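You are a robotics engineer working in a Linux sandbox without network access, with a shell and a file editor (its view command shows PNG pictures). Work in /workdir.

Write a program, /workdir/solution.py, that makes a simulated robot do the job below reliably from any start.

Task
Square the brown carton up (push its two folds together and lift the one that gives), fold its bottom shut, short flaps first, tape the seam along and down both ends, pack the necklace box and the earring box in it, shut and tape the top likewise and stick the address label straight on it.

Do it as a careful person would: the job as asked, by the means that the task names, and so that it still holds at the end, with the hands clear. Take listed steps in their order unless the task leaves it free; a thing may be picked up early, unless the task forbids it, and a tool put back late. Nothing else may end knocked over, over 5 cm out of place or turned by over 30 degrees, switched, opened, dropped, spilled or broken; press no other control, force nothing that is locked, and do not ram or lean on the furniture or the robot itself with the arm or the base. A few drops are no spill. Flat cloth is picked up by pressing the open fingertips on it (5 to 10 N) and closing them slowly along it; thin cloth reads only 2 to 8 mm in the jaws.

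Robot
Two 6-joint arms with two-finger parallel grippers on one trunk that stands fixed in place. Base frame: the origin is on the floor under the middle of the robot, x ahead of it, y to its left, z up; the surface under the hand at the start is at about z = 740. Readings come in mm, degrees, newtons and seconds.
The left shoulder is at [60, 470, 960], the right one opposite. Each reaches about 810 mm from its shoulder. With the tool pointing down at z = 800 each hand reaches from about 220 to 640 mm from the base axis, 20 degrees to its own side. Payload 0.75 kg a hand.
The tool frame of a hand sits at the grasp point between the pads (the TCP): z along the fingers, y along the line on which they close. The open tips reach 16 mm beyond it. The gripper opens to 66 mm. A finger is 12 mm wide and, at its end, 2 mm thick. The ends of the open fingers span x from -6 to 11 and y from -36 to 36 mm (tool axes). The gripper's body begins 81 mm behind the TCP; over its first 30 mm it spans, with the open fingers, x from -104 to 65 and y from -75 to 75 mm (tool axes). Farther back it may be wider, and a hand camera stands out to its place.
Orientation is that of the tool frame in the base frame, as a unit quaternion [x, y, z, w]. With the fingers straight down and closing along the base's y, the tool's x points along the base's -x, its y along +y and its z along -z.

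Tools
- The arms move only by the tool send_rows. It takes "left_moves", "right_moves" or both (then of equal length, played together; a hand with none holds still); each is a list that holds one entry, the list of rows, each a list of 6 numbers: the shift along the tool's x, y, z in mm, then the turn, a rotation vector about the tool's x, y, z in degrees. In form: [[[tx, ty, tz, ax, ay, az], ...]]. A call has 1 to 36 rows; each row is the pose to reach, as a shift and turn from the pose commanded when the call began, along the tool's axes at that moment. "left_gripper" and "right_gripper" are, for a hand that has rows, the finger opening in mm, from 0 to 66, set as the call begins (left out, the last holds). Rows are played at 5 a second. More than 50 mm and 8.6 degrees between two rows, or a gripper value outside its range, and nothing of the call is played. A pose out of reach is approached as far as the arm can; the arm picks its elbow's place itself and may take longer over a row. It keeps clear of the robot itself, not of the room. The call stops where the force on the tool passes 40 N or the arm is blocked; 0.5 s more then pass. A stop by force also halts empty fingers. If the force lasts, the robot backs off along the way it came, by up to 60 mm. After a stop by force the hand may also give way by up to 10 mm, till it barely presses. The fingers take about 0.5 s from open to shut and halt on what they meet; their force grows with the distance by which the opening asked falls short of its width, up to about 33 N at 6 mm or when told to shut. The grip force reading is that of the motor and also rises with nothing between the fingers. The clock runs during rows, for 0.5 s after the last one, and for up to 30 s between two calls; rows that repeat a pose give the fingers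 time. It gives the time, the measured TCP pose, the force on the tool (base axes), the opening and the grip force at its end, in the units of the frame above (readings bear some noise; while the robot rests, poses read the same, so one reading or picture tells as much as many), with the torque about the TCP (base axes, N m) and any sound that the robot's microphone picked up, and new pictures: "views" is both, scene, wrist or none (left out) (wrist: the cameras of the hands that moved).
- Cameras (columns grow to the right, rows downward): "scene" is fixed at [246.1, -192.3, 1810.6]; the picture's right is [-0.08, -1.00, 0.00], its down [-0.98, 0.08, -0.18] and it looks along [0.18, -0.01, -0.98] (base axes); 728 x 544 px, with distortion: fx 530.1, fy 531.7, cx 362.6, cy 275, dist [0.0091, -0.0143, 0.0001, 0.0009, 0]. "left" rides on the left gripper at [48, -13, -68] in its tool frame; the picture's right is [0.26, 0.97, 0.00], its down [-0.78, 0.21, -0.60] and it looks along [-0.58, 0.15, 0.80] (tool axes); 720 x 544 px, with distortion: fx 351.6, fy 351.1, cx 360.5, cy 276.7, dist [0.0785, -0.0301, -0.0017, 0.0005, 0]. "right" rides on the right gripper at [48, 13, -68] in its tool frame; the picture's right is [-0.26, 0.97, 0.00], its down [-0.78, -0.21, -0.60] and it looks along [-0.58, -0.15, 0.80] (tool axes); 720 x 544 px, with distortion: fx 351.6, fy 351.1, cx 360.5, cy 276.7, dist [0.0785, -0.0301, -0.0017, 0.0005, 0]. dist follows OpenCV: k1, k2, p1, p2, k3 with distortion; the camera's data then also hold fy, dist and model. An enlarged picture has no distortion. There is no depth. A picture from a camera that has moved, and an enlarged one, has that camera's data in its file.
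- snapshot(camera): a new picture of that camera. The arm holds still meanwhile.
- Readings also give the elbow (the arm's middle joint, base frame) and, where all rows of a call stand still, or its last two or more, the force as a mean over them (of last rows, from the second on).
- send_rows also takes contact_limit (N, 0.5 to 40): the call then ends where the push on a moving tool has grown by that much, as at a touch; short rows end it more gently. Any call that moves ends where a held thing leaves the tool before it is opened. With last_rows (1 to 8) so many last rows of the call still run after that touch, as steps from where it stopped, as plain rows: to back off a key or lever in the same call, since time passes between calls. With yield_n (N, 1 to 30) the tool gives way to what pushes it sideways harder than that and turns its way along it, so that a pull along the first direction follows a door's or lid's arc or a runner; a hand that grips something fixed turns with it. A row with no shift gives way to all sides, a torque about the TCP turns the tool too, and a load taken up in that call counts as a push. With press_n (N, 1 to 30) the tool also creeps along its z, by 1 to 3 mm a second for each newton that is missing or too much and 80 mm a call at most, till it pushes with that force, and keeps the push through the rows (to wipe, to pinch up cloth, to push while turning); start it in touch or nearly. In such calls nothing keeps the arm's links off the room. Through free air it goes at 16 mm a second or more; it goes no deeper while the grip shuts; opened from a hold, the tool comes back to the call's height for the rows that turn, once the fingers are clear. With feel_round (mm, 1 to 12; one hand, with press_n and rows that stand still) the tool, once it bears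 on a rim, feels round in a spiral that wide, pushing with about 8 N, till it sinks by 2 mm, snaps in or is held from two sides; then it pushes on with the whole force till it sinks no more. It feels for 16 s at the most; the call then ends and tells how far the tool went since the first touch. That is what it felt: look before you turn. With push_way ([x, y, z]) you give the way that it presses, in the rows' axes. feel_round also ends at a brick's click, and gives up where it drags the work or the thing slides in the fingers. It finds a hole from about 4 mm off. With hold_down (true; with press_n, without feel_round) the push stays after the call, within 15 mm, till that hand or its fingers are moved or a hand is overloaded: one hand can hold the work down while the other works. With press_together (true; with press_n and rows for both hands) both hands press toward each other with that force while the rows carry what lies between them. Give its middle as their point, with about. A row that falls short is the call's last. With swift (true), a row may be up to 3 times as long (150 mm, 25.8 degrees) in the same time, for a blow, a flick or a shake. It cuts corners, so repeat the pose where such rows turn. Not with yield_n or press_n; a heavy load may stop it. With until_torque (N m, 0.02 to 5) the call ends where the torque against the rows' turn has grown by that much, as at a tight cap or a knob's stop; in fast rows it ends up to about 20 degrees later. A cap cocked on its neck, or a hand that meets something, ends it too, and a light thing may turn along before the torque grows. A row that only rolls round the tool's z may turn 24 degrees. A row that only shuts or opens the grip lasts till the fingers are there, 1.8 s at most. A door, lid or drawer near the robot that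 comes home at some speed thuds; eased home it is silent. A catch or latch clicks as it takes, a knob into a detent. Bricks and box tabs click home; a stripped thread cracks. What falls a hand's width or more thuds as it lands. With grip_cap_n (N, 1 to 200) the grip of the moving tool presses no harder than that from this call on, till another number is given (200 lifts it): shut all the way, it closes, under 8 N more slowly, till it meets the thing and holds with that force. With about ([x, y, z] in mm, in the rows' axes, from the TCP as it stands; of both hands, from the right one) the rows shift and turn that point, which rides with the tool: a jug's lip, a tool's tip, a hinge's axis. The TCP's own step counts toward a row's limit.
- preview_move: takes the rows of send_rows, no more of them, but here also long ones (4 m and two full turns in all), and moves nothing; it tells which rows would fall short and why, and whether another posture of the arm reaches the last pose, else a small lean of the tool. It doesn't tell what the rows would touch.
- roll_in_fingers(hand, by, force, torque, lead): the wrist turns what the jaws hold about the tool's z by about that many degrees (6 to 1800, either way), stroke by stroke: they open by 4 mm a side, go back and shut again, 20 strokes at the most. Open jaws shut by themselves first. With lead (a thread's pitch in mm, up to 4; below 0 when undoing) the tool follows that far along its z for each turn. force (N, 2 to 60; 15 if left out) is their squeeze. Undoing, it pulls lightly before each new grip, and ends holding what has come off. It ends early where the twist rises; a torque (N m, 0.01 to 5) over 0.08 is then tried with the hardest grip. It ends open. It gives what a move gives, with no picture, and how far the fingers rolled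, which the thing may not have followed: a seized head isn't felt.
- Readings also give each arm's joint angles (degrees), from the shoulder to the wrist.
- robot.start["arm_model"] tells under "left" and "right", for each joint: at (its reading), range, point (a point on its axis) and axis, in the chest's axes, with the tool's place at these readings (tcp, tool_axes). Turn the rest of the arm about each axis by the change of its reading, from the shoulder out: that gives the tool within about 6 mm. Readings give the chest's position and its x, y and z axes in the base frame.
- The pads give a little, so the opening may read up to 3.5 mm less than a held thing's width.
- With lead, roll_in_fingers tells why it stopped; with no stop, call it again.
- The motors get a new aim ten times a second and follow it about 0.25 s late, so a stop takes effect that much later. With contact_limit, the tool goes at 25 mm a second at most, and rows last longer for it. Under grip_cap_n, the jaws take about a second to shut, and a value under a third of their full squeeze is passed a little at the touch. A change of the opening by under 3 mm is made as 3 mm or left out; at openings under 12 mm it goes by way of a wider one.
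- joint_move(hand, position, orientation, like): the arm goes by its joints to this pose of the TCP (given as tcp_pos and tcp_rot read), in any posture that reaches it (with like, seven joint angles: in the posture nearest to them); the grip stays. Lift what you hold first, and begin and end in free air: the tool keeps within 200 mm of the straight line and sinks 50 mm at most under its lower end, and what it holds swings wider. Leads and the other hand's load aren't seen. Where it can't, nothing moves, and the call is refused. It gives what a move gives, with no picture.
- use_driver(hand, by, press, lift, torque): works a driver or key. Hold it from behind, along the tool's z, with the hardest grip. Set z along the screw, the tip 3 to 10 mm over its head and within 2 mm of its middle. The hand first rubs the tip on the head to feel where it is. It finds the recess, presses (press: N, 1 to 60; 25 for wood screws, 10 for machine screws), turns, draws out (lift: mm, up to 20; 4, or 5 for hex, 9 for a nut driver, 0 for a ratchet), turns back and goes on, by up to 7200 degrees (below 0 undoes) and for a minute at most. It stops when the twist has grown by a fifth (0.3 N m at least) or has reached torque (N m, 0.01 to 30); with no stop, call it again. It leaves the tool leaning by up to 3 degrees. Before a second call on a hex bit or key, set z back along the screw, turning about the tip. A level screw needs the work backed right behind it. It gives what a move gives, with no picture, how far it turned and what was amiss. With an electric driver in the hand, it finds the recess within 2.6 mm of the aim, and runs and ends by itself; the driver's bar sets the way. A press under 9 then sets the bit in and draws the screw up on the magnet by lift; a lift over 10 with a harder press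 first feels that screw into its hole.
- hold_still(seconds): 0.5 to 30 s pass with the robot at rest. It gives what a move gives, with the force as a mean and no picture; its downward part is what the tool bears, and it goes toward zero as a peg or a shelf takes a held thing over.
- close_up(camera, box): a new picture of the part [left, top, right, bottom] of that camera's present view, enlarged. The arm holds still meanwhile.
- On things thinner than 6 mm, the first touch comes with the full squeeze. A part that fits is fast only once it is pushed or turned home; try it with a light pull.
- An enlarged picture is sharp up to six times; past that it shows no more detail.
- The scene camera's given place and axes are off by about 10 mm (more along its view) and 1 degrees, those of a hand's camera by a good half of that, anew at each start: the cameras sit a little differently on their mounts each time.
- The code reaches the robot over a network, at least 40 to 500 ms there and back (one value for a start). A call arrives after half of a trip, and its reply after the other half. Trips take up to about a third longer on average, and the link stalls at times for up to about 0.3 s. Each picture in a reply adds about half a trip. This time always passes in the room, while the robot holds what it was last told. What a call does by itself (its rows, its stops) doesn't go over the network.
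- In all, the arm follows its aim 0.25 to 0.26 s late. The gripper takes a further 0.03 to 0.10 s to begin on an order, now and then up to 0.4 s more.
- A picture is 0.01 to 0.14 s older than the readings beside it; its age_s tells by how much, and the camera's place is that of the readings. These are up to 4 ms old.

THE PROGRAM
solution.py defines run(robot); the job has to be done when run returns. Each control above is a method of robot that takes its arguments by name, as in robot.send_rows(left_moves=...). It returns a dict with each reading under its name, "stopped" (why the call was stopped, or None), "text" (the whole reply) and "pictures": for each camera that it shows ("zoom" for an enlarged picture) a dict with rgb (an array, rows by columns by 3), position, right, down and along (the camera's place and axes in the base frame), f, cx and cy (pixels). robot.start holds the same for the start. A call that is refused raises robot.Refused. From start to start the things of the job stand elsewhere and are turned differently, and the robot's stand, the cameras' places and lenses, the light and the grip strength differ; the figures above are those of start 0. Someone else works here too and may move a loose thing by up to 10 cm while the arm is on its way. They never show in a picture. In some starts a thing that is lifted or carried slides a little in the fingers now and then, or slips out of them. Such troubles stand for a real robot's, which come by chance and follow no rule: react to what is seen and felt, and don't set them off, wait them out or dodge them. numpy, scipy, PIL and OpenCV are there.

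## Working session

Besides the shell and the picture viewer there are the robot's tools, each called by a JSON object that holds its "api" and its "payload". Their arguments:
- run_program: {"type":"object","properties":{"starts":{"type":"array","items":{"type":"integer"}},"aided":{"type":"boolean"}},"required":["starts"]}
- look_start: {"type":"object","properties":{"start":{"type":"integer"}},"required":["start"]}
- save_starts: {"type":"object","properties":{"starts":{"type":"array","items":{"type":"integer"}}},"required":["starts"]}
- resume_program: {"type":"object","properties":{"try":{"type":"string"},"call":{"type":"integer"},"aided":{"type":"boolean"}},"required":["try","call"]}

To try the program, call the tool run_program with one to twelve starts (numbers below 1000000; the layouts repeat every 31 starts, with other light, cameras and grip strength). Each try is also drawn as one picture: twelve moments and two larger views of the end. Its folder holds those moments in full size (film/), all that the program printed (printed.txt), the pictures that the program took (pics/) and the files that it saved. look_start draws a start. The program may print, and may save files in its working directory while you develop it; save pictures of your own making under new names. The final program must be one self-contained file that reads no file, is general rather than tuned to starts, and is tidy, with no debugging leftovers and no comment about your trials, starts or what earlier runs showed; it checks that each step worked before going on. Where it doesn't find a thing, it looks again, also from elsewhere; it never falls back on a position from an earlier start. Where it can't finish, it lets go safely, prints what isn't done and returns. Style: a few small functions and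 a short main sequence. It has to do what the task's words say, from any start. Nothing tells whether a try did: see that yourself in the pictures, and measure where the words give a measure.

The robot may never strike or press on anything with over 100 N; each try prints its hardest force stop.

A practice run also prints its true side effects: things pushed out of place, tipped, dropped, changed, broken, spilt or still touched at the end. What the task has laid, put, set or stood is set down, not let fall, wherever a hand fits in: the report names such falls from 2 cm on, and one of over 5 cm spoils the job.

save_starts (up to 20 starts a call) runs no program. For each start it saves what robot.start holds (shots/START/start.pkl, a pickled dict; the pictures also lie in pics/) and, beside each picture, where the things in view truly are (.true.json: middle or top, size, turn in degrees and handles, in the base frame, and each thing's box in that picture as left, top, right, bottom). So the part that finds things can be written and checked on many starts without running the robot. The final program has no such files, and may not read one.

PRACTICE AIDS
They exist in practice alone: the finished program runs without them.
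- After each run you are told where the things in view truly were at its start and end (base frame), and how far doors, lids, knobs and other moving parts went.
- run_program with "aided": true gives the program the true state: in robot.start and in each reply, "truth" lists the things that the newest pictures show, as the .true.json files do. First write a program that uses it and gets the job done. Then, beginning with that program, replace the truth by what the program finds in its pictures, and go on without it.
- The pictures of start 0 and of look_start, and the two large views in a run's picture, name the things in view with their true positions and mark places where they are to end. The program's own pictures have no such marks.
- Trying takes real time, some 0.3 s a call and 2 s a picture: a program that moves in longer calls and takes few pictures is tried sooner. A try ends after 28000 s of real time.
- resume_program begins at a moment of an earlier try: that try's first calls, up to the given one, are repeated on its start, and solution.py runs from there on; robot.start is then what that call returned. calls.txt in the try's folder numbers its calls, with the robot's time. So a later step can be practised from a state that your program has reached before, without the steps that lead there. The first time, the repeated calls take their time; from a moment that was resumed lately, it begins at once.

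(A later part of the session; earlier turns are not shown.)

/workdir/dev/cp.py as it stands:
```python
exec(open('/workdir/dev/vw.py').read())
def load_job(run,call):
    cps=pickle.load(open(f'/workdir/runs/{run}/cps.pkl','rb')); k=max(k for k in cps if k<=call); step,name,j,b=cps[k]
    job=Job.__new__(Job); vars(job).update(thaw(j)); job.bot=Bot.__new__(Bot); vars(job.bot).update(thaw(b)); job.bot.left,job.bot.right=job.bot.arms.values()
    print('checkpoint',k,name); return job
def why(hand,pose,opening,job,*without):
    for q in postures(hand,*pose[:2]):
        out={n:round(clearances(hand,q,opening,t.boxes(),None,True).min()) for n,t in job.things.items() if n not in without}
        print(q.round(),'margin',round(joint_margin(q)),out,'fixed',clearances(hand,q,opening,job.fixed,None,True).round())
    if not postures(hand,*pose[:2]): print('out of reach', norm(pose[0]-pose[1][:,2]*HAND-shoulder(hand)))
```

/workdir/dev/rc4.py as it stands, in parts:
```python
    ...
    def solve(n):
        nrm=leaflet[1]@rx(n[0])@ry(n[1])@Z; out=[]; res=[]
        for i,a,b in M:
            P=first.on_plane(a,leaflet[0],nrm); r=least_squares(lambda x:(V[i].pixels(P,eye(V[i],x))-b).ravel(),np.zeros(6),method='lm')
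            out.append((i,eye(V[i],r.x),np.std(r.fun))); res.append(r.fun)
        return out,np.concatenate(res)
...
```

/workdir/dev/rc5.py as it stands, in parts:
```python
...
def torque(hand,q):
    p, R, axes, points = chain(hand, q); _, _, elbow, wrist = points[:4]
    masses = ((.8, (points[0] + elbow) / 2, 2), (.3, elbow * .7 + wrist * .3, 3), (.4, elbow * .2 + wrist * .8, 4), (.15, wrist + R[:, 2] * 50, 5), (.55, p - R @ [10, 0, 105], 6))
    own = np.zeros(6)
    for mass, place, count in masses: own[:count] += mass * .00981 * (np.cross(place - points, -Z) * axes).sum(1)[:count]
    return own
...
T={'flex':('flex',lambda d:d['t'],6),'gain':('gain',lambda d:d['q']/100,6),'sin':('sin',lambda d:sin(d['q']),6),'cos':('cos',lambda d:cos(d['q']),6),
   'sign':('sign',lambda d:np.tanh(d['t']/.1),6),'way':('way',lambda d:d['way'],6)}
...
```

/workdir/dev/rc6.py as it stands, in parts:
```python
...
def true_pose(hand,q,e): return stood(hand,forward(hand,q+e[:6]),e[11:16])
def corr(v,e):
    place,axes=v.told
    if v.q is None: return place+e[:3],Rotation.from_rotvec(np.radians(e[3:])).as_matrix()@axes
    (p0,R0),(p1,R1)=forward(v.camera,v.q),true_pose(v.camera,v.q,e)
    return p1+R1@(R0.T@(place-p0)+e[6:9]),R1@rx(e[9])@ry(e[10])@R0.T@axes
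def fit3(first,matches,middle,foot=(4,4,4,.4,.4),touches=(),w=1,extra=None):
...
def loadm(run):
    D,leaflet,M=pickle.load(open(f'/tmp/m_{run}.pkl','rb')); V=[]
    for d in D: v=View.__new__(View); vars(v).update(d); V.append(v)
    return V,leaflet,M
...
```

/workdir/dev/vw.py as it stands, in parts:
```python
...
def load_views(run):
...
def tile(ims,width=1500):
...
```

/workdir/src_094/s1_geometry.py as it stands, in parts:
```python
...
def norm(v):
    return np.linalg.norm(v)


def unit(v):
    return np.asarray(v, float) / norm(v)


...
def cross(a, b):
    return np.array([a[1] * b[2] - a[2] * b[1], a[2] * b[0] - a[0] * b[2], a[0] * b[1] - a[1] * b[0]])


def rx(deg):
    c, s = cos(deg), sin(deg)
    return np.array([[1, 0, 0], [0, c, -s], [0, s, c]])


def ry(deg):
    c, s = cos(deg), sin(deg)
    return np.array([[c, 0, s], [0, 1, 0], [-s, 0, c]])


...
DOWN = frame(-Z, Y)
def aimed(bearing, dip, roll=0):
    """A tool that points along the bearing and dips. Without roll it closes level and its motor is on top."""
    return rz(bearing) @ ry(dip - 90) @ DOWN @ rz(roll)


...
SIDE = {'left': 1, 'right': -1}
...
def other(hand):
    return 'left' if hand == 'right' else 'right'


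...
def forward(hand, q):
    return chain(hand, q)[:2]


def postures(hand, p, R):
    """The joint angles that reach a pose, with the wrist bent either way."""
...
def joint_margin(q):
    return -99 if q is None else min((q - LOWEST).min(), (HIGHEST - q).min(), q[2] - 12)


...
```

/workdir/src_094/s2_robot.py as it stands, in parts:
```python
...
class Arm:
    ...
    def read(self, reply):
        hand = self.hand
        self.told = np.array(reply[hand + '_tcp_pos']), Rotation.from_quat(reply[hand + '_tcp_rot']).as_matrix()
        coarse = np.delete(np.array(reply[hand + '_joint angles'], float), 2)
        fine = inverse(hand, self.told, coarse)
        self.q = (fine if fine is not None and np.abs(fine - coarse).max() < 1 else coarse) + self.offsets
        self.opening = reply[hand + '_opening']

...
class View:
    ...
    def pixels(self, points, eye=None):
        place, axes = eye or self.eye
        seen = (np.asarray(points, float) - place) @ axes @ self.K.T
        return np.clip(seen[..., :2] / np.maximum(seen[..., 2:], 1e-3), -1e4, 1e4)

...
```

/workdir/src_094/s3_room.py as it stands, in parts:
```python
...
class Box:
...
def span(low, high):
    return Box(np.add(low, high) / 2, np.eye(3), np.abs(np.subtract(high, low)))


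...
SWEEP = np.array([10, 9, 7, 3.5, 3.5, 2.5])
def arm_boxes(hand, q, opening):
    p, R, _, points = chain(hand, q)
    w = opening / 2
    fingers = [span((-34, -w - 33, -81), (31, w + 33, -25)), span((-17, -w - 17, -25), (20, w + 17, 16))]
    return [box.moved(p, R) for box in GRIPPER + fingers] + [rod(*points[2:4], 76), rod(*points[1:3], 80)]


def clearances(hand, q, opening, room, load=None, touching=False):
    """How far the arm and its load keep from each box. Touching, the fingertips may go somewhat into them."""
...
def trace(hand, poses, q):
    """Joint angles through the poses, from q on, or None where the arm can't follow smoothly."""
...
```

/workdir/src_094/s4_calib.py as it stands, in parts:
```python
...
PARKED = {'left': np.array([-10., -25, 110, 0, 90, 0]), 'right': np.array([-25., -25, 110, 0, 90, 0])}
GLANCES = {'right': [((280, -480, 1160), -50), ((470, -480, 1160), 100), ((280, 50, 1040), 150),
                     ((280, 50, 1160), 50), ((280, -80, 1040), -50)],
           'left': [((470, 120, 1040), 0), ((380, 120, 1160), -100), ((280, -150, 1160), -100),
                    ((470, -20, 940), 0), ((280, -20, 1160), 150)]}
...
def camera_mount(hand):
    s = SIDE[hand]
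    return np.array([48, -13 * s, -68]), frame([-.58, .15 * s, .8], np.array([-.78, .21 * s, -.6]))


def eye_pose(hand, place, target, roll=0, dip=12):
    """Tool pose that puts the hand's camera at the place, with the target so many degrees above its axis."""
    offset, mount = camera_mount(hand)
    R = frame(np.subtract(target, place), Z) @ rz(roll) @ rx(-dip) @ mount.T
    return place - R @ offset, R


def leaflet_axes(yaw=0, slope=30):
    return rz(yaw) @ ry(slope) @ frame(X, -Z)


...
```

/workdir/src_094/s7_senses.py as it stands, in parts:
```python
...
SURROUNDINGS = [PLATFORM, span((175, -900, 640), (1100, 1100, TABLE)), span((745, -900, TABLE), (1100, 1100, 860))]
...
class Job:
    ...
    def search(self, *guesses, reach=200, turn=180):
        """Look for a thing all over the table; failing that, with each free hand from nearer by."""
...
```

```bash
cd /workdir && cat > dev/rc8.py <<'E'
exec(open('/workdir/dev/rc6.py').read().split("if __name__")[0])
exec(open('/workdir/dev/rc5.py').read().split("RV=")[0].split('\n',2)[2])
def a(k):
    V,leaflet,M=loadm(f'099_start{k}'); ms=[(V[i],a,b) for i,a,b in M]; out=[]
    r=fit3(V[0],ms,leaflet[0],w=4)
    for i,a,b in M:
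        v=V[i]; e=r[0][v.camera]; P=r[1](a); px=np.median(np.linalg.norm(v.pixels(P,corr(v,e))-b,axis=1))
        if px>1 and v.q is not None:
            best=[]
            for j in range(6):
                f=least_squares(lambda x:(v.pixels(P,corr(v,e+np.eye(16)[j]*x[0]))-b).ravel(),[0.]); best.append((np.median(np.linalg.norm(f.fun.reshape(-1,2),axis=1)),j+1,f.x[0]))
            best.sort(); p0,R0=forward(v.camera,v.q)
            out.append(f'{k} {i}{v.camera[0]} {px:.1f} '+' '.join(f'J{j} {x:.2f}->{c:.2f}' for c,j,x in best[:2])+f' q {v.q.round()} dq {(v.q-V[i-1].q).round() if V[i-1].q is not None else 0} t {torque(v.camera,v.q)} cam {R0.T@(v.told[0]-p0)}')
    return '\n'.join(out)
if __name__=='__main__':
    with Pool(2) as p:
        for o in p.imap(a,(19,14)): print(o,flush=True)
E
time OMP_NUM_THREADS=1 python3 dev/rc8.py
```

```text
19 1r 1.9 J2 -0.24->0.79 J5 -0.23->0.89 q [ 12. -43. 125.  -6.  50. -72.] dq [ -40.  -30.    1.   50.    8. -136.] t [ 0.    0.82  3.68 -0.    0.44 -0.04] cam [ 47.08  12.83 -68.06]
19 16l 1.4 J1 -0.09->0.50 J4 -0.30->1.00 q [  49.   39.   60.  163.  -22. -103.] dq [   2.   10.   -1.  143.  -43. -191.] t [ 0.    7.9   3.74  0.11 -0.49  0.04] cam [ 47.42 -12.75 -68.17]
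19 27l 2.3 J1 -0.21->0.46 J5 -0.22->1.58 q [ 60.  22.  63. 140. -34. -20.] dq [  54.    5.  -22.  257.   35. -178.] t [ 0.    6.66  3.73  0.25 -0.39  0.05] cam [ 47.72 -12.88 -68.11]
19 41r 1.0 J2 -0.16->0.28 J3 -0.12->0.70 q [ 72.  10. 119.  99. -50. -53.] dq [ 35.   3.  -4. 267. -93. -68.] t [0.   4.77 2.79 0.37 0.25 0.01] cam [ 47.32  13.16 -68.13]
19 45r 2.1 J3 -0.22->0.70 J2 -0.17->1.28 q [ 55.  24.  77. 110. -47.   9.] dq [  70.   19.  -10.   57. -129.   20.] t [ 0.    6.65  3.53  0.43 -0.03  0.05] cam [ 47.96  12.37 -68.19]
19 47r 1.3 J3 -0.13->0.34 J2 -0.14->0.39 q [  -2.  -15.  144.   91.   36. -105.] dq [ -13.  -27.   19.  -69.   12. -233.] t [ 0.    2.55  2.94 -0.27 -0.23  0.01] cam [ 47.94  12.65 -67.99]
19 49r 1.4 J3 -0.13->0.44 J4 0.29->0.52 q [  -2.  -15.  145.   92.   35. -106.] dq [-0. -0.  0.  1. -0. -1.] t [ 0.    2.54  2.93 -0.27 -0.24  0.01] cam [ 47.72  13.56 -67.64]
19 60r 2.5 J2 -0.30->0.48 J3 -0.23->0.85 q [ 47. -23. 119. 124. -25.   3.] dq [ 32. -36.  58. 103. -95. -55.] t [ 0.    2.65  3.73  0.25 -0.25  0.04] cam [ 47.76  11.77 -67.9 ]
19 64r 1.1 J2 -0.19->0.32 J4 -0.14->0.34 q [ 75.  35.  70.  98. -72.  21.] dq [ 58.  38. -55.  77. -91.  66.] t [0.   7.16 3.27 0.55 0.12 0.05] cam [ 47.82  12.56 -68.16]
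19 65r 1.1 J5 -0.14->0.51 J1 -0.10->0.62 q [ 50.  30.  45. 154. -58. -61.] dq [-25.  -5. -25.  56.  14. -81.] t [ 0.    7.09  3.54  0.25 -0.39  0.04] cam [ 47.93  13.11 -68.34]
19 68r 1.4 J1 -0.12->0.46 J4 0.26->0.55 q [ 28.   3. 138.  -4. -42. 130.] dq [ -22.  -26.   92. -159.   15.  191.] t [0.   3.96 2.65 0.01 0.57 0.04] cam [ 48.18  12.51 -68.35]
14 14l 1.1 J5 0.14->0.52 J6 -0.29->0.63 q [  44.   32.   54. -150.  -35.  -97.] dq [-15.   2. -36.  -1. -56.   9.] t [ 0.    7.48  3.76 -0.12 -0.44  0.04] cam [ 47.47 -12.72 -67.6 ]
14 20l 4.3 J2 0.45->0.42 J3 0.47->0.49 q [ 57.  28.  40. -14.  72.  54.] dq [-0.  0.  1. -0. -1.  0.] t [0.   6.83 3.41 0.17 0.39 0.02] cam [ 46.06 -13.44 -69.42]
14 27l 1.5 J3 -0.13->0.26 J2 -0.11->0.30 q [ 44.  30.  90. -76. -22. 139.] dq [-36.  -6.  19. -17. -87.  76.] t [ 0.    6.91  3.34 -0.15  0.21  0.05] cam [ 47.35 -13.18 -67.9 ]
14 55r 1.2 J1 -0.08->0.76 J4 0.14->0.91 q [ 27.  14. 133. -11. -42.  76.] dq [-34.  14.   5.  98. -85. 205.] t [ 0.    4.62  2.33 -0.01  0.56  0.05] cam [ 47.68  12.99 -67.42]
14 67r 2.9 J4 -0.40->0.55 J3 -0.45->0.80 q [ 74.  15. 125.  72. -59.  41.] dq [-0.  0. -0. -0. -0.  0.] t [0.   4.77 2.41 0.33 0.45 0.05] cam [ 47.4   12.25 -67.5 ]
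real	0m14.343s
user	0m24.140s
sys	0m0.191s
```

```bash
cd /workdir && cat > dev/rc9.py <<'E'
exec(open('/workdir/dev/rc6.py').read().split("if __name__")[0])
# linear design: state = 16 per arm + 6 gauge(leaflet pose)
S=np.array([1,.6,.6,2,2,3,8,8,8,.5,.5,3,3,3,.35,.35])
def cam(h,q,e):
    p,R=true_pose(h,q,e); o,m=camera_mount(h); return p+R@(o+e[6:9]),R@rx(e[9])@ry(e[10])@m
def jac(f,n,step=1e-3): f0=f(np.zeros(n)); return np.column_stack([(f(np.eye(n)[k]*step)-f0)/step for k in range(n)])
def view_J(h,q,leaf):
    P=np.array([leaf[0]+leaf[1]@[a,b,0] for a in (-180,0,180) for b in (-110,0,110)])
    def f(x):
        c,C=cam(h,q,x[:16]); Q=leaf[0]+(P-leaf[0])@Rotation.from_rotvec(np.radians(x[19:22])).as_matrix().T*(1+x[22]/100)+x[16:19]; s=(Q-c)@C; return (351*s[:,:2]/s[:,2:]).ravel()
    J=jac(f,23); N=J[:,:6]*.04; cov=N@N.T+np.eye(18)*.12**2   # joint noise + pixel noise
    out=np.zeros((18,39)); k=0 if h=='left' else 16; out[:,k:k+16]=J[:,:16]; out[:,32:]=J[:,16:]
    return out.T@np.linalg.solve(cov,out)
work=[(h,q) for h in SIDE for p in itertools.product((380,480),(-250,-100,50),(760,900)) for R in (DOWN,aimed(-90*SIDE[h],45),aimed(-50*SIDE[h],50,90),aimed(-90*SIDE[h],13),aimed(0,70,90)) for q in postures(h,np.array(p,float),R)[:1] if joint_margin(q)>5]
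W=np.zeros((len(work),3,39))
for i,(h,q) in enumerate(work): k=0 if h=='left' else 16; W[i,:,k:k+16]=jac(lambda e:true_pose(h,q,e)[0],16)
for i,h in enumerate([h for h,q in work]): pass
Wz=W[:,2]; Wf=W.reshape(-1,39); pts=np.array([forward(h,q)[0] for h,q in work]); pts-=pts.mean(0)
G=np.stack([np.tile(X,(len(pts),1)),np.tile(Y,(len(pts),1)),np.cross(Z,pts)],-1).reshape(-1,3); Wf=Wf-G@np.linalg.lstsq(G,Wf,rcond=None)[0]
A=Wf.T@Wf/len(work)
def prior(): return np.diag(1/np.r_[S,S,100,100,100,20,.05,20,20]**2)
def rms(I): C=np.linalg.inv(I); return np.sqrt(np.trace(A@C)),np.sqrt(np.einsum('ij,jk,ik->i',Wz,C,Wz).mean())
leafs=[(np.array([x,y,905.]),leaflet_axes(yaw)) for x,y,yaw in ((790,-160,0),(680,-120,12),(847,-155,-8),(826,-261,0),(846,-96,-3),(744,-133,-6))]
room=list(SURROUNDINGS)+[span((175,-900,740),(1100,1100,860))]
def ok(h,place,roll,flip,leaf):
    qs=postures(h,*eye_pose(h,place,leaf[0],roll,12))
    if not qs: return None
    q=qs[flip]; box=Box(leaf[0]-Z*30,leaf[1],(500,305,10))
    if joint_margin(q)<4 or abs(q[4])<15 or clearances(h,q,66,room+[box]+arm_boxes(other(h),PARKED[other(h)],66)).min()<30: return None
    if norm(place-leaf[0])>720 or abs(unit(place-leaf[0])@leaf[1][:,2])<.6: return None
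    return q
if __name__=='__main__':
    I=prior()
    for h,gl in GLANCES.items():
        for place,roll in gl+([((300,-250,1040),0)] if h=='right' else []): I=I+view_J(h,postures(h,*eye_pose(h,np.array(place,float),leafs[0][0],roll,12))[0],leafs[0])
    print('present',rms(I))
    pool=[]
    for h in SIDE:
        for place in itertools.product((230,300,380,460),np.array([-150,-50,50,150,300,450])*SIDE[h],(930,1030,1130,1250)):
            for roll in range(-150,181,30):
                for flip in (0,1):
                    qs=[ok(h,np.array(place,float),roll,flip,l) for l in leafs[:1]]
                    if qs[0] is None: continue
                    n=sum(ok(h,np.array(place,float),roll,flip,l) is not None for l in leafs[1:])
                    if n>=5: pool.append((h,place,roll,flip,qs[0],view_J(h,qs[0],leafs[0])))
    print(len(pool),sum(p[0]=='left' for p in pool)); pickle.dump(pool,open('/tmp/pool.pkl','wb'))
    rng=np.random.default_rng(0)
    for flips in ((0,),(0,1)):
      for n in (6,9,12,16):
        P={h:[p for p in pool if p[0]==h and p[3] in flips] for h in SIDE}
        rand=np.mean([rms(prior()+sum(P[h][i][5] for h in SIDE for i in rng.choice(len(P[h]),n))) for _ in range(20)],0)
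        sel=[P[h][i] for h in SIDE for i in rng.choice(len(P[h]),n)]
        for _ in range(2):
            for k in range(len(sel)):
                I=prior()+sum(s[5] for j,s in enumerate(sel) if j!=k); sel[k]=min(P[sel[k][0]],key=lambda p:rms(I+p[5])[0])
        print(flips,n,'random',rand,'designed',rms(prior()+sum(s[5] for s in sel)),flush=True)
E
time OMP_NUM_THREADS=1 python3 dev/rc9.py
```

```text
present (np.float64(2.402161106664843), np.float64(2.2727630913657344))
1093 373
(0,) 6 random [2.55 2.34] designed (np.float64(2.2796866263774027), np.float64(2.2302276346239895))
(0,) 9 random [2.4  2.27] designed (np.float64(2.2518727183371063), np.float64(2.216302142111963))
(0,) 12 random [2.33 2.24] designed (np.float64(2.2390719613573338), np.float64(2.2091929505763366))
(0,) 16 random [2.29 2.23] designed (np.float64(2.229394931571145), np.float64(2.204383599470585))
(0, 1) 6 random [2.55 2.35] designed (np.float64(2.2737518565709736), np.float64(2.2285422172401446))
(0, 1) 9 random [2.38 2.27] designed (np.float64(2.2487728839288024), np.float64(2.2149569241438924))
(0, 1) 12 random [2.31 2.24] designed (np.float64(2.236231875156171), np.float64(2.208180608962936))
(0, 1) 16 random [2.28 2.22] designed (np.float64(2.2273047995054123), np.float64(2.2035069078733787))
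real	0m37.285s
user	0m34.976s
sys	0m1.593s
```

```bash
cd /workdir && sed -i 's/,.5,.5,3,3,3,.35,.35\])/,.5,.5,1,4,.7,.3,.3])/' dev/rc9.py && cat > dev/rc10.py <<'E'
exec(open('/workdir/dev/rc6.py').read().split("if __name__")[0])
def b(k):
    run=f'094_start{k}'; V=load_views(run); _,T,leaflet,M=pickle.load(open(f'/tmp/rc_{run}.pkl','rb')); ms=[(V[i],a,b) for i,a,b in M]; out=f'{k} n{len(ms)} '
    mv=lambda v: 0 if v.q is None else norm(forward(v.camera,v.q)[1].T@(v.told[0]-forward(v.camera,v.q)[0])-[47.6,-12.8*SIDE[v.camera],-68.1])
    for kw in (dict(w=4,foot=(1,4,.7,.3,.3)),):
        r=fit3(V[0],ms,leaflet[0],**kw); out+=f' | {r[2]:.2f} {np.array([true_pose(h,q,r[0][h])[0][2]-z for h,q,z in T])} {r[0]["left"][11:]} {r[0]["right"][11:]} moved {np.array([mv(V[0])]+[mv(v) for v,_,_ in ms]).round(1)}'
    return out
if __name__=='__main__':
    with Pool(2) as p:
        for o in p.imap(b,(6,10,12,14,18,19,20,24,26,28,29)): print(o,flush=True)
E
(OMP_NUM_THREADS=1 python3 dev/rc9.py; OMP_NUM_THREADS=1 python3 dev/rc10.py)
```

```text
present (np.float64(1.1260552582288372), np.float64(0.8480319372001567))
1093 373
(0,) 6 random [1.4 1. ] designed (np.float64(0.8496289028539982), np.float64(0.7342363735217263))
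(0,) 9 random [1.12 0.85] designed (np.float64(0.7728927654568866), np.float64(0.6927610374994418))
(0,) 12 random [0.97 0.77] designed (np.float64(0.7344640144688092), np.float64(0.6697620580961703))
(0,) 16 random [0.87 0.72] designed (np.float64(0.7049649533375056), np.float64(0.6543120028815912))
(0, 1) 6 random [1.41 1.03] designed (np.float64(0.8324684136929312), np.float64(0.7286735622832085))
(0, 1) 9 random [1.08 0.84] designed (np.float64(0.7630676400369558), np.float64(0.6879817879431744))
(0, 1) 12 random [0.93 0.76] designed (np.float64(0.7262712198489727), np.float64(0.6668505615631849))
(0, 1) 16 random [0.84 0.72] designed (np.float64(0.6984536646148333), np.float64(0.6513606434471778))
6 n11  | 0.08 [ 0.3  -0.02] [ 0.01 -0.56 -0.02  0.48  0.47] [-0.    2.16  0.01  0.01 -0.  ] moved [1.2 1.2 0.9 1.1 1.2 1.2 1.1 0.6 0.7 0.7 0.9 0. ]
10 n11  | 0.07 [0.75 0.18] [ 0.    0.06 -0.01 -0.02 -0.03] [-0.01 -0.12  0.    0.07  0.38] moved [0.8 1.2 0.9 0.9 0.8 1.1 4.2 3.8 3.9 4.2 3.9 0. ]
12 n11  | 0.12 [-1.65 -1.91] [ 0.01  0.68  0.   -0.04 -0.02] [-0.   -9.55  0.    0.62 -0.44] moved [0.4 0.7 0.9 0.7 0.7 0.5 0.7 0.6 0.6 0.6 0.5 0. ]
14 n11  | 0.09 [0.09 0.36] [ 0.02  4.77  0.02 -0.17  0.06] [-0.01 -0.54 -0.02 -0.03  0.45] moved [0.8 1.2 0.9 0.8 1.  0.9 0.7 0.4 0.7 0.7 0.6 0. ]
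18 n11  | 0.12 [-4.94 -0.22] [-0.01  6.59 -0.02  0.66 -1.37] [ 0.01 -4.02  0.02  0.09  0.27] moved [1.1 0.8 0.7 0.3 1.1 1.1 0.8 0.3 0.8 1.  0.6 0. ]
19 n11  | 0.16 [-2.29  1.7 ] [ 0.02  0.41 -0.03  0.44 -0.01] [-0.03 -0.45  0.03  0.46 -0.21] moved [0.6 0.4 0.6 0.5 0.3 0.2 0.6 0.2 0.4 0.6 0.5 0. ]
20 n11  | 0.09 [-2.01 -1.43] [ 0.01 -0.03  0.    0.   -0.01] [-0.    0.18 -0.01 -0.13  0.51] moved [1.  1.  0.7 1.4 0.8 1.1 1.  0.4 1.  0.6 0.8 0. ]
24 n11  | 0.10 [-1.17 -0.58] [ 0.01  5.29 -0.02  0.01  0.01] [-0.   -0.79  0.02  0.22  0.  ] moved [0.4 0.5 0.5 0.5 0.4 0.5 0.3 0.5 0.2 0.3 0.2 0. ]
26 n11  | 0.09 [0.17 0.05] [ 0.02  0.28  0.03 -0.19 -0.07] [-0.03 -0.57 -0.02 -0.02  0.34] moved [1.  1.1 0.7 0.9 1.2 1.1 1.1 0.5 0.4 0.3 0.5 0. ]
28 n11  | 0.06 [-0.11 -0.05] [-0.01 -0.44  0.02 -0.11 -0.08] [ 0.    0.22 -0.02 -0.04 -0.19] moved [0.9 0.4 0.9 0.4 1.  0.7 0.7 0.5 0.1 0.7 0.4 0. ]
29 n11  | 0.09 [0.73 0.17] [-0.02  1.58  0.    0.01 -0.1 ] [ 0.03 -0.5  -0.01 -0.05  0.47] moved [0.5 0.5 0.7 0.9 0.7 0.4 0.8 0.2 0.5 0.5 0.3 0. ]
```

```bash
cd /workdir && cat > dev/rc11.py <<'E'
exec(open('/workdir/dev/rc9.py').read().split("if __name__=='__main__':\n    I=prior")[0])
pool=pickle.load(open('/tmp/pool.pkl','rb')); rng=np.random.default_rng(0)
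I0=prior(); fixed=[((300,-250,1040),0)]+GLANCES['right'][:2]
for place,roll in fixed: q=postures('right',*eye_pose('right',np.array(place,float),leafs[0][0],roll,12))[0]; I0=I0+view_J('right',q,leafs[0])
def good(p):
    pl=np.array(p[1],float); return p[3]==0 and all(300<norm(pl-l[0])<700 and abs(unit(pl-l[0])@l[1][:,2])>.62 for l in leafs) and p[4][2]>30
P={h:[p for p in pool if p[0]==h and good(p)] for h in SIDE}; print({h:len(P[h]) for h in P})
sel=[P[h][i] for h,n in (('right',6),('left',9)) for i in rng.choice(len(P[h]),n)]
for _ in range(3):
    for k in range(len(sel)):
        I=I0+sum(s[5] for j,s in enumerate(sel) if j!=k); sel[k]=min((p for p in P[sel[k][0]] if not any(p is s for j,s in enumerate(sel) if j!=k)),key=lambda p:rms(I+p[5])[0])
print(rms(I0+sum(s[5] for s in sel)))
for h,q0 in (('right',q),('left',PARKED['left'])):
    L=[s for s in sel if s[0]==h]; D=lambda a,b:np.abs(a-b)@SWEEP
    best=min(itertools.permutations(range(len(L))),key=lambda o:sum(D(a,b) for a,b in zip([q0]+[L[i][4] for i in o],[L[i][4] for i in o]+[PARKED[h]])))
    print(h,[(tuple(int(v) for v in L[i][1]),L[i][2]) for i in best])
    for i in best: print('   ',L[i][4].round())
E
OMP_NUM_THREADS=1 python3 dev/rc11.py; cat src/dv_run.py src/dv_hooks.py src/dv_b1.py; cat dev/dry.py
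```

```text
{'left': 163, 'right': 369}
(np.float64(0.7865861504142052), np.float64(0.698801928085848))
right [((460, -450, 1030), 120), ((460, 50, 1030), 120), ((380, -50, 930), -30), ((380, 50, 930), 30), ((300, -300, 930), 0), ((460, -300, 1030), -120)]
    [-17.  23. 109.  95.  81. -24.]
    [  63.   54.   50.  -90.   73. -147.]
    [ 64.  48.  59. -66.  85.  59.]
    [ 68.  51.  54. -68.  76. 119.]
    [  44.   -8.  148. -126.   31.  129.]
    [  38.   15.  123. -132.   52.   10.]
left [((380, 50, 930), 0), ((300, -150, 930), -30), ((300, -50, 930), 30), ((380, -150, 1030), -120), ((460, 150, 1250), 90), ((460, 150, 1250), -90), ((460, 150, 1250), -120), ((380, 150, 1030), -90), ((380, 150, 1030), -120)]
    [ 58.  28.  95. -92.  27.  93.]
    [ 76.  60.  37. -66.  61. 103.]
    [ 76.  53.  52. -69.  73.  50.]
    [  68.   55.   49.  -98.   46. -145.]
    [ 51.  18.  57. -36.  61. -80.]
    [25. 23. 49. 42. 70. 44.]
    [26. 13. 72. 53. 49. 57.]
    [ 31.  12. 117. 124.  38. -58.]
    [ 33.  17. 122. 147.  53. -51.]
# ---- DEV RUNNER
import sys
def freeze(o):
    if isinstance(o, (Box, Arm, View)): return {'__c': type(o).__name__, 'v': {k: freeze(v) for k, v in vars(o).items() if k != 'rgb'}}
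    if isinstance(o, dict): return {k: freeze(v) for k, v in o.items()}
    if isinstance(o, list): return [freeze(v) for v in o]
    return copy.deepcopy(o)
def thaw(o):
    if isinstance(o, dict) and '__c' in o:
        c = globals()[o['__c']]; n = c.__new__(c); vars(n).update(thaw(o['v'])); return n
    if isinstance(o, dict): return {k: thaw(v) for k, v in o.items()}
    if isinstance(o, list): return [thaw(v) for v in o]
    return o
CPS = {}
def checkpoint(job, name):
    log = job.bot.robot
    CPS[log.n] = (log.step, name, freeze({k: v for k, v in vars(job).items() if k != 'bot'}), freeze({k: v for k, v in vars(job.bot).items() if k not in ('robot', 'left', 'right')}))
def restore(job, run, call):
    cps = pickle.load(open(f'/workdir/runs/{run}/cps.pkl', 'rb')); step, name, j, b = cps[max(k for k in cps if k <= call)]
    vars(job).update(thaw(j)); vars(job.bot).update(thaw(b)); job.bot.left, job.bot.right = job.bot.arms.values()
    log = job.bot.robot; log.n = call
    r = log.start if 'left_tcp_pos' in log.start else log.hold_still(seconds=.5)
    for a in job.bot.arms.values(): a.read(r)
    if call not in cps:
        for h in SIDE: job.bot.jump(h)
    return step
TNAME = {'label': 'address label', 'label feeder': 'address label', 'tape gun': 'red tape gun', 'carton': 'brown carton'}
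def versus(thing, T):
    t = T.get(TNAME.get(thing.name, thing.name))
    if thing.name != 'carton':
        if t is None: return 'no truth'
        d = thing.place-np.r_[t['centre'][:2], t['yaw']+90*(thing.name != 'tape gun')]; d[2] = wrap(d[2], 180)
        return f'err {d}' + (f" tilt {t['tilt']}" if t['tilt'] else '')
    walls = [thing.at(*thing.wall(s)[0]) for s in range(4)]
    ds = [min((walls[s]-T[n]['centre'] for s in ss), key=norm) for n, ss in (('brown carton', (1, 3)), ('back wall', (1, 3)), ('left wall', (0, 2)), ('right wall', (0, 2))) if n in T]
    up = ['-']*4
    for n, f in T.items():
        if n.endswith('flap'):
            s, e = min(((s, e) for s in range(4) for e in (1, -1)), key=lambda k: norm(thing.at(*thing.flap(k[0], 0, k[1])[0])-f['pivot']))
            if e == 1: up[s] = round(f['now'])
    return (f"err {np.mean(ds, 0) if ds else ''} yaw {wrap(thing.yaw-t['yaw'], 180) if t else 99:.1f} tilt {t and t['tilt']} shear {thing.shear}/{T.get('left wall', {}).get('now')}"
            f" flaps {[a if a is None else round(a) for a in thing.upper]}/{up}").replace("'", '')
def callers(skip=2):
    f = sys._getframe(skip); out = []
    while f and f.f_code.co_name != 'run':
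        if f.f_code.co_name not in ('<lambda>', 'planner', '<listcomp>', 'wrapped', 'until', 'attempt'): out.append(f.f_code.co_name)
        f = f.f_back
    return out
LOG = []
def note(log, *words): LOG.append(f'{log.n} {log.t:.0f}s '+' '.join(str(w) for w in words))
_judge, _measure, _plan, _best_fit = judge, Job.measure, Plan.__init__, best_fit
FITS = []; MOVED = {}
def judge(evidences, sketch, place):
    global JUDGED; JUDGED = _judge(evidences, sketch, place); return JUDGED
def best_fit(evidences, guesses, reach, turn):
    r = _best_fit(evidences, guesses, reach, turn); FITS.append(([e.view.index for e in evidences], freeze(list(guesses)), freeze(r), reach, turn, callers())); return r
def _logged_measure(self, *guesses):
    log = self.bot.robot; first = len(log.views)
    try: return _measure(self, *guesses)
    finally:
        T = {}
        for v in log.views[first:]: T.update(v['truth'])
        th = thaw(FITS[-1][2])
        note(log, f'  F{len(FITS)-1}', '<'.join(callers()[:2]), th.name[:6], th.place.round(), 'q%.2f s%.1f' % JUDGED, ''.join(v['camera'][0] for v in log.views[first:]), versus(th, T))
        for o in self.things.values():
            t = T.get(TNAME.get(o.name, o.name))
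            if t and o.name not in ('carton', 'label feeder', th.name) and norm(o.centre[:2]-t['centre'][:2]) > 18 and MOVED.get(o.name) != t['centre']:
                MOVED[o.name] = t['centre']; note(log, '  MOVED', o.name, o.place, t['centre'], t['yaw'], t['tilt'])
Job.measure = _logged_measure
def _logged_plan(self, *a, **k):
    _plan(self, *a, **k)
    note(THE_LOG, '    plan', next(c for c in callers() if c not in ('engage', 'push_plan', 'fold_plan')), self.hand[0], round(self.score), str(tuple(np.round(x).astype(int).tolist() for x in self.key if not isinstance(x, Box))).replace(' ', ''))
Plan.__init__ = _logged_plan
def wrapped(name):
    f = globals()[name]
    def wrapped(job, *a, **k):
        checkpoint(job, name); note(job.bot.robot, name.upper(), *[x for x in a if isinstance(x, (int, str))]); return f(job, *a, **k)
    wrapped.__name__ = name; globals()[name] = wrapped
for _n in 'drag_flat square_up stand_up carry slide_shut turn_over fold_short_flaps crimp spread_long_flaps shut_long_flaps hold_flaps drag_gun flip_gun pick_item set_item_down tape_far_half tape_near_half put_gun_down bare_ends peel_label lay_label press_label recover'.split(): wrapped(_n)
_roll = roll
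def roll(job, *s, **k):
    r = _roll(job, *s, **k)
    if any(len(x) > 4 for x in s): note(job.bot.robot, '    roll', s[-1][:2], 'rips', r, 'e', job.carton.R.T@(job.bot.right.pose[0]-job.bot.right.aim[0]), 'op', job.bot.right.opening)
    return r
_seat = see_gun_seat
def see_gun_seat(job):
    log = job.bot.robot; arm = job.bot.right
    try: _seat(job)
    finally:
        t = log.truth.get('red tape gun'); g = arm.held.moved(*arm.pose); d = arm.held.seen_from(GUN_HELD.centre, GUN_HELD.R)
        note(log, '  seat', d.centre, 'turn %.1f' % heading(d.R[[0, 2], 0]), 'q%.2f s%.1f' % JUDGED, t and f"err in gun {g.R.T@(g.centre-t['centre'])} truth {t['yaw']} {t['tilt']} {t['foot_top_z']}")
        FITS[-1] = (FITS[-1][0], freeze([GUN_HELD.moved(*arm.pose)]), freeze(g), 0, 0, ['seat']); LOG[-1] += f' F{len(FITS)-1}'
_taped, _packed, _attempt, _settle = is_taped, find_item, attempt, Bot.settle
def is_taped(carton, views, middle, along):
    r = _taped(carton, views, middle, along); note(THE_LOG, '    taped', middle, r, 'view', views[-1].index); return r
def find_item(job, item):
    _packed(job, item); log = job.bot.robot; t = log.truth.get(item.name)
    note(log, '    packed', item.name, item.name in job.packed, t and (job.carton.R.T@(t['centre']-job.carton.centre), round(wrap(t['yaw']+90-job.carton.yaw, 180)), t['tilt']))
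def settle(self, hand, *a):
    _settle(self, hand, *a); arm = self.arms[hand]
    if isinstance(arm.held, Label):
        l = arm.held.moved(*arm.pose); THE_JOB.look_at(l); t = self.robot.truth.get('address label')
        note(self.robot, '    label at', l.centre, round(l.yaw), 'view', len(self.robot.views)-1, t and (t['centre'], t['yaw'], t['tilt'], t['foot_top_z']))
Bot.settle = settle
def loud(f):
    def wrapped(job):
        try: return f(job)
        except Exception as e:
            log = job.bot.robot; where = [f'{x.name}:{x.lineno}' for x in traceback.extract_tb(e.__traceback__) if x.name not in ('wrapped', '<lambda>', 'until')]
            note(log, 'TROUBLE', repr(e), where); print(f'  call {log.n}', [w.split(':')[0] for w in where][-4:])
            if not isinstance(e, Trouble): traceback.print_exc()
            for cam in ('scene', 'left', 'right'): job.bot.view(cam)
            note(log, '  views', len(log.views)-3, {k: (t['centre'], t['yaw'], t['tilt']) for k, t in getattr(log, 'last', {}).items() if k in ('red tape gun', 'necklace box', 'earring box', 'brown carton')})
            raise
    return wrapped
recover = loud(recover)
def run(robot):
    global THE_LOG, THE_JOB
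    log = THE_LOG = Log(robot); job = THE_JOB = Job(log); first = restore(job, *RESUME) if RESUME else 0; t0 = time.time()
    try:
        for log.step in range(first, LAST):
            what, step = STEPS[log.step]; log.tag = what; checkpoint(job, what); note(log, '==', log.step, what)
            attempt(job, loud(step), 1+RECOVER)
            if log.step == 0: note(log, 'edges', job.front, job.left_edge)
        checkpoint(job, 'end'); print('ALL STEPS RAN')
    except Exception as e:
        print('FAILED', log.step, what, repr(e))
    finally:
        import resource
        print('calls', log.n, 'robot s', round(log.t), 'real s', round(time.time()-t0), 'cpu', round(time.process_time()), 'MB', resource.getrusage(0).ru_maxrss//1024)
        dump_views(log); pickle.dump(CPS, open('cps.pkl', 'wb')); pickle.dump(FITS, open('fits.pkl', 'wb')); open('log.txt', 'w').write('\n'.join(LOG)+'\n')
# ---- DEV HOOKS
import pickle, time, copy, traceback, os
np.set_printoptions(precision=1, suppress=True, linewidth=200)
class Log:
    def __init__(self, robot):
        self.robot = robot; self.start = robot.start; self.Refused = robot.Refused; self.n = 0; self.truth = {}; self.t = robot.start.get('t', 0); self.views = []
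        self.took(robot.start)
    def took(self, r):
        if 'truth' in r: self.last = {t['name'].replace('brown carton ', ''): t for t in r['truth']}; self.truth.update(self.last)
        if r.get('t'): self.t = r['t']
    def __getattr__(self, name):
        def f(**kw):
            try: r = getattr(self.robot, name)(**kw)
            finally: self.n += 1
            self.took(r); self.reply = r
            if r.get('stopped'): print(f'  STOP {self.t:.0f}s call {self.n}', str(r['stopped'])[:90])
            if 'short' in r['text']: print(f'  SHORT {self.t:.0f}s call {self.n}', [l[:150] for l in r['text'].split('\n') if 'short' in l])
            return r
        return f
_view = Bot.view
def _logged_view(self, camera='scene', box=None):
    v = _view(self, camera, box); log = self.robot
    if isinstance(log, Log):
        d = dict(vars(v)); d['rgb'] = None; d.update(truth=copy.deepcopy(getattr(log, 'last', {})), zoom=box is not None, call=log.n, tag=getattr(log, 'tag', ''), t=log.t)
        log.views.append(d); v.index = len(log.views)-1
    return v
Bot.view = _logged_view
def dump_views(log): pickle.dump(log.views, open('views.pkl', 'wb'))
_lift = lift_fold
def lift_fold(bot, left, right, angles, *a):
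    _lift(bot, left, right, angles, *a)
    if angles[-1] in (15, 31):
        bot.view(); T = bot.robot.last; w = T.get('left wall') or T.get('right wall') or {}
        note(bot.robot, '    sq', angles[-1], a, w.get('now'), T.get('brown carton', {}).get('centre'), 'give %.1f' % (norm(bot.left.pose[0] - bot.right.pose[0]) - norm(bot.left.aim[0] - bot.right.aim[0])),
             'felt %.1f %.1f' % (bot.left.felt, bot.right.felt), *(f'{h[0]}e{a.pose[0]-a.aim[0]}' for h, a in bot.arms.items()))
_call = Bot.call
def call(self, control, **k):
    r = _call(self, control, **k)
    if control == 'send_rows':
        for h in SIDE:
            f = norm(r.get(h + '_wrist_force', 0))
            if f > 29: note(self.robot, '    force', h, round(f), 'J3', round(self.arms[h].q[2]), [c for c in callers() if c not in ('play', 'follow', 'go', 'roll', 'call')][:2])
    return r
Bot.call = call
import os,sys,glob,pickle,time,traceback
for f in sorted(glob.glob('/workdir/src/s[0-9]_*.py')): exec(compile(open(f).read(),f,'exec'))
np.set_printoptions(precision=0, suppress=True, linewidth=200)
L=pickle.load(open('/workdir/dev/layouts.pkl','rb'))
EDGE={0:(250,250),1:(250,300),2:(250,300),3:(250,250),4:(250,300),5:(250,300),6:(250,300),7:(200,350),8:(250,300),9:(300,250),10:(300,350),11:(350,350),12:(300,300),13:(300,250),14:(250,300),15:(200,350),16:(300,350),17:(250,300),18:(250,300),19:(300,300),20:(300,250),21:(300,200),22:(250,400),23:(300,250),24:(250,350),25:(250,350),26:(300,250),27:(250,400),28:(250,300),29:(300,400),30:(250,300)}
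GUNS={1:(435,-432,17),8:(486,-464,2),23:(569,-560,5),7:(424,-465,16),28:(457,-449,7),17:(483,-457,9),2:(480,-460,5),4:(480,-460,5),5:(470,-460,5),9:(530,-520,5),30:(480,-460,5),15:(440,-450,10),3:(470,-500,10)}
class Fake:
    Refused=OSError
    def __init__(s,n): s.start=pickle.load(open(f'/workdir/shots/{n}/start.pkl','rb'))
def play(self,commands,grips=None,**o):
    for h,c in commands.items(): a=self.arms[h]; a.q=a.goal; a.command=c[-1]; J.rows+=len(c)/len(commands)
    for h,o in (grips or {}).items():
        fn=sys._getframe(2).f_code.co_name; self.arms[h].opening=o if o else {'pick_item':48,'drag_gun':22,'move_by_flap':3}.get(fn,0)
    J.calls+=1
    if 'roll' in (sys._getframe(3).f_code.co_name,): self.sounds+=['rip']*3
Bot.play=play
def jump(self,hand,q=None): a=self.arms[hand]; a.goal=a.q=a.q if q is None else q; a.command=a.aim
Bot.feel_table=lambda s,h,p: s.go(h,shifted(p,Z*8),shifted(p,Z*-3),shifted(p,Z*8))
Bot.jump=jump; Bot.wait=lambda s,t:None
_order=Arm.order
def order(self,q,load=np.zeros(6)):
    r=_order(self,q,load); J.k+=1
    if J.k%2==0 and J.things:
        fs=[]; f=sys._getframe(1)
        while f: fs.append(f.f_code.co_name); f=f.f_back
        fn=next((n for n in fs if n not in ('order','follow','go','<dictcomp>','<listcomp>','together','roll','dab','swing','settle')),'?')
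        if fn!='travel':
            ld=skin(self.cargo()) if self.held else None
            groups={n:t.boxes() for n,t in J.things.items()}; groups['fixed']=J.fixed; groups['mate']=bulk(J.bot.arms[other(self.hand)])
            for n,b in groups.items():
                if n=='carton' and (fn not in ('tape_far_half','tape_near_half','roll_on_wall','roll_on_top','land_roller','seat_gun','take_gun','put_gun_down','drag_gun','flip_gun','peel_label','lay_label','press_label','rise','pick_item','set_item_down')): continue
                if n=='mate' and len(sys._getframe(1).f_locals.get('steps') or sys._getframe(2).f_locals.get('steps') or [])>1: continue
                if n in ('necklace box','earring box') and fn=='pick_item' or n=='tape gun' and fn in ('take_gun','put_gun_down','drag_gun','flip_gun','rise'): continue
                c=clearances(self.hand,q,self.opening,b,None if n=='carton' and 'roll' in fs or n=='fixed' and fn in('put_gun_down','take_gun','set_item_down','pick_item') else ld,True).min()
                k=(fn,self.hand[0],n[:6]); J.hits[k]=min(J.hits.get(k,99),c+(5 if fn=='rise' else 0))
        if 'label feeder' in J.things and fn not in ('peel_label',) and not J.label and not isinstance(self.held,Label):
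            c=clearances(self.hand,q,self.opening,[J.things['label feeder'].boxes()[1].grown(-8)],skin(self.cargo()) if self.held else None).min()
            k=(fn,self.hand[0],'TAB'); J.hits[k]=min(J.hits.get(k,99),c)
    return r
Arm.order=order
def measure(self,*g):
    r=g[2] if sys._getframe(2).f_code.co_name=='turn_over' else g[0]; self.things[r.name]=r; self.looks+=1; return r
Job.find=lambda s,t: s.measure(t.variants()[0] if sys._getframe(2).f_code.co_name=='flip_gun' else t)
_drag=drag_flat
def drag_flat(job,*a):
    job.hits['sweep',]=clearance(blend(job.carton,job.squaring_place,np.linspace(.1,1,10)),job.room('carton')[len(SURROUNDINGS):]); _drag(job,*a)
_slide=drag_gun
def drag_gun(job,place,*a):
    job.hits['gunsweep',]=min(job.hits.get(('gunsweep',),99),clearance(blend(job.things['tape gun'],place,np.linspace(.1,1,10)),job.room('tape gun')[len(SURROUNDINGS):])); return _slide(job,place,*a)
def fallen(job):
    for pl in ((450,-330,170),(520,-420,-80),(400,-560,100)):
        job.things['tape gun']=Gun().but(R=rx(180)).placed(pl); put_gun_back(job)
if os.environ.get('FLIP'): STEPS[2:]=[('flip',fallen)]
Job.measure=measure
def see_gun_seat(job): pass
def get_ready(job):
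    l=L[job.n]
    for h in SIDE: job.bot.jump(h,WATCH[h])
    job.front,job.left_edge=EDGE[job.n][0]-5,EDGE[job.n][1]
    lf=l['leaflet']; job.leaflet=Box((lf[0]+20,lf[1],873),leaflet_axes(lf[2]),(500,305,10)); job.fixed+=[job.leaflet,span((175,job.left_edge+50,TABLE),(1100,1100,830))]
    gun=job.gun0=Gun().placed(GUNS.get(job.n,l['gun']))
    for t in (Feeder().placed(l['feeder']),gun,ITEMS[0].placed(l['necklace']),ITEMS[1].placed(l['earring']),Carton().resting().placed(l['carton'])): job.things[t.name]=t
STEPS[0]=('look',get_ready)
def find_item(job,item): job.packed.add(item.name)
def is_taped(*a): return True
Bot.view=lambda *a: None
def see_gun_seat(job):
    arm=job.bot.right; arm.held=GUN_HELD
    if os.environ.get('NOD') and not sys.exc_info()[0]: raise Lost('x')
    if os.environ.get('NOD') and (sys._getframe(1).f_locals.get('friction') or 99)<30: arm.held=Gun().but(centre=PADS + ry(-42) @ [85, 18, 0], R=ry(-42))
_init=Plan.__init__
def init(self,*a,**k):
    _init(self,*a,**k); f=sys._getframe(1)
    while f.f_code.co_name in ('planner','<lambda>','engage','push_plan','fold_plan','<listcomp>'): f=f.f_back
    J.plans.append((f.f_code.co_name,self.hand[0],round(self.score),tuple(x for x in self.key if not isinstance(x,Box))))
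Plan.__init__=init
def dry(n,verbose=False):
    global J
    J=Job(Fake(n)); J.n=n; J.k=J.rows=J.calls=J.looks=0; J.hits={}; J.plans=[]; t0=time.time(); out=''
    for what,step in STEPS[:int(os.environ.get('LAST',99))]:
        try: step(J)
        except Trouble as e:
            tb=[f.name for f in traceback.extract_tb(e.__traceback__)][1:]; out=f'FAIL {what}: {e} {tb[-5:]}'; break
    print(n,'sq',J.squaring_place,'b',J.bottom_place,'top',J.top_place,'t',J.turning_place,'park'*int(J.gun_rest.place[1]!=J.gun0.place[1]),'staged',sum(p[0]=='set_item_down' for p in J.plans),f'{time.time()-t0:.0f}s',out)
    low={}
    for p in J.plans:
        if p[2]<-4: low[p[:2]]=min(low.get(p[:2],0),p[2])
    print('     low',{f'{k[0]}.{k[1]}':v for k,v in low.items()},'hits',{'.'.join(k):round(v) for k,v in J.hits.items() if v<(14 if k[-1]=='TAB' else 3)},'tilts',[p[3] for p in J.plans if p[0]=='best' and p[3][1]])
    if verbose:
        print('calls',J.calls,'rows',J.rows,'looks',J.looks)
        for p in J.plans: print('   ',p)
    sys.stdout.flush()
if __name__=='__main__':
    a=sys.argv[1:]; v='-v' in a; ns=[int(x) for x in a if x!='-v'] or range(31)
    if len(ns)>2:
        import multiprocessing as mp
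        with mp.Pool(2) as p: p.map(dry,ns,1)
    else:
        for n in ns: dry(n,v)
```

```bash
cd /workdir && python3 - <<'E'
import re,glob,collections,numpy as np
D=collections.defaultdict(list)
for f in glob.glob('runs/09[1-4]_start*/log.txt'):
    for l in open(f):
        m=re.search(r'F\d+ (\S+) (\S+) .*? q(\S+) s(\S+) (\w*) (.*)',l)
        if not m: continue
        n=m[2]; e=re.search(r'err \[([^\]]*)\]',m[6]); 
        err=np.linalg.norm([float(x) for x in e[1].split()][:2]) if e else -1
        if n=='carton':
            s=re.search(r'shear (\S+)/',m[6]); n+=' flat' if float(s[1])<20 else ' '+m[1].split('<')[-1]
        D[n].append((float(m[3]),round(err),f[5:-8]))
for n,v in sorted(D.items()):
    v.sort(); print(n,len(v),'med %.2f'%v[len(v)//2][0],[(a,b,c[2:].replace('start','')) for a,b,c in v[:4]])
E
```

```text
carton clasp 88 med 0.60 [(0.34, 8, '2_9'), (0.38, 29, '4_12'), (0.39, 8, '2_9'), (0.46, 2, '3_13')]
carton crimp 284 med 0.70 [(0.51, 4, '3_12'), (0.53, 4, '3_12'), (0.55, 2, '3_12'), (0.55, 3, '4_12')]
carton find 23 med 0.23 [(0.14, 34, '3_12'), (0.15, 37, '3_12'), (0.15, 51, '3_12'), (0.16, 39, '3_12')]
carton flat 288 med 0.45 [(0.31, 10, '4_17'), (0.31, 10, '4_17'), (0.31, 10, '4_17'), (0.32, 10, '4_17')]
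carton fold_short_flaps 144 med 0.69 [(0.28, 54, '4_19'), (0.53, 3, '4_12'), (0.54, 5, '3_26'), (0.56, 0, '3_12')]
carton hold_flaps 180 med 0.67 [(0.42, 8, '3_12'), (0.47, 8, '4_12'), (0.49, 7, '4_12'), (0.51, 3, '2_30')]
carton is_packed 18 med 0.69 [(0.63, 4, '1_13'), (0.63, 5, '1_13'), (0.66, 2, '1_22'), (0.67, 2, '1_22')]
carton lay_label 30 med 0.56 [(0.46, 9, '4_29'), (0.47, 4, '4_26'), (0.48, 6, '4_10'), (0.49, 4, '3_25')]
carton move_by_flap 230 med 0.66 [(0.39, 47, '4_19'), (0.43, 11, '2_30'), (0.43, 11, '2_30'), (0.44, 2, '3_12')]
carton pack_boxes 56 med 0.68 [(0.57, 6, '3_23'), (0.58, 8, '3_23'), (0.58, 8, '4_29'), (0.58, 8, '4_29')]
carton pack_item 65 med 0.71 [(0.62, 3, '4_14'), (0.62, 8, '4_29'), (0.63, 6, '4_26'), (0.64, 2, '2_3')]
carton press_label 33 med 0.57 [(0.51, 2, '2_3'), (0.52, 7, '3_23'), (0.53, 7, '4_20'), (0.54, 5, '2_8')]
carton recover 66 med 0.58 [(0.16, 32, '3_12'), (0.17, 32, '3_12'), (0.17, 32, '3_12'), (0.17, 33, '3_12')]
carton shut_and_tape 110 med 0.64 [(0.46, 4, '2_30'), (0.5, 1, '4_12'), (0.52, 4, '3_23'), (0.53, 5, '3_26')]
carton shut_long_flaps 74 med 0.65 [(0.53, 3, '4_12'), (0.54, 5, '4_10'), (0.55, 6, '3_23'), (0.57, 2, '2_30')]
carton shut_top 37 med 0.57 [(0.49, 6, '4_10'), (0.5, 7, '3_23'), (0.51, 1, '4_26'), (0.51, 3, '2_3')]
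carton slide_shut 47 med 0.58 [(0.45, 2, '4_12'), (0.46, 3, '3_12'), (0.46, 5, '3_23'), (0.46, 7, '4_29')]
carton spread_long_flaps 68 med 0.66 [(0.5, 4, '4_10'), (0.5, 6, '2_22'), (0.51, 2, '2_30'), (0.53, 10, '4_29')]
carton square_up 49 med 0.54 [(0.26, 171, '2_22'), (0.46, 4, '4_10'), (0.47, 3, '2_30'), (0.47, 3, '3_23')]
carton tape_far_half 83 med 0.68 [(0.52, 2, '2_3'), (0.52, 3, '2_30'), (0.53, 2, '2_30'), (0.55, 2, '2_3')]
carton tape_near_half 77 med 0.64 [(0.35, 4, '2_30'), (0.47, 3, '4_10'), (0.48, 2, '2_30'), (0.5, 5, '3_26')]
carton turn_over 38 med 0.64 [(0.21, 32, '4_12'), (0.31, 34, '3_12'), (0.49, 4, '2_15'), (0.51, 4, '3_15')]
earrin 227 med 0.78 [(0.12, 96, '1_27'), (0.2, -1, '2_15'), (0.35, 37, '3_15'), (0.42, -1, '3_15')]
label 114 med 0.71 [(-0.04, 10, '2_15'), (0.14, 10, '2_15'), (0.27, 29, '3_26'), (0.27, 35, '3_26')]
neckla 331 med 0.88 [(0.54, 363, '4_24'), (0.59, 6, '4_19'), (0.59, 21, '4_19'), (0.61, 19, '4_19')]
tape 442 med 0.68 [(0.0, -1, '2_3'), (0.06, -1, '3_3'), (0.11, -1, '2_3'), (0.16, -1, '3_3')]
```

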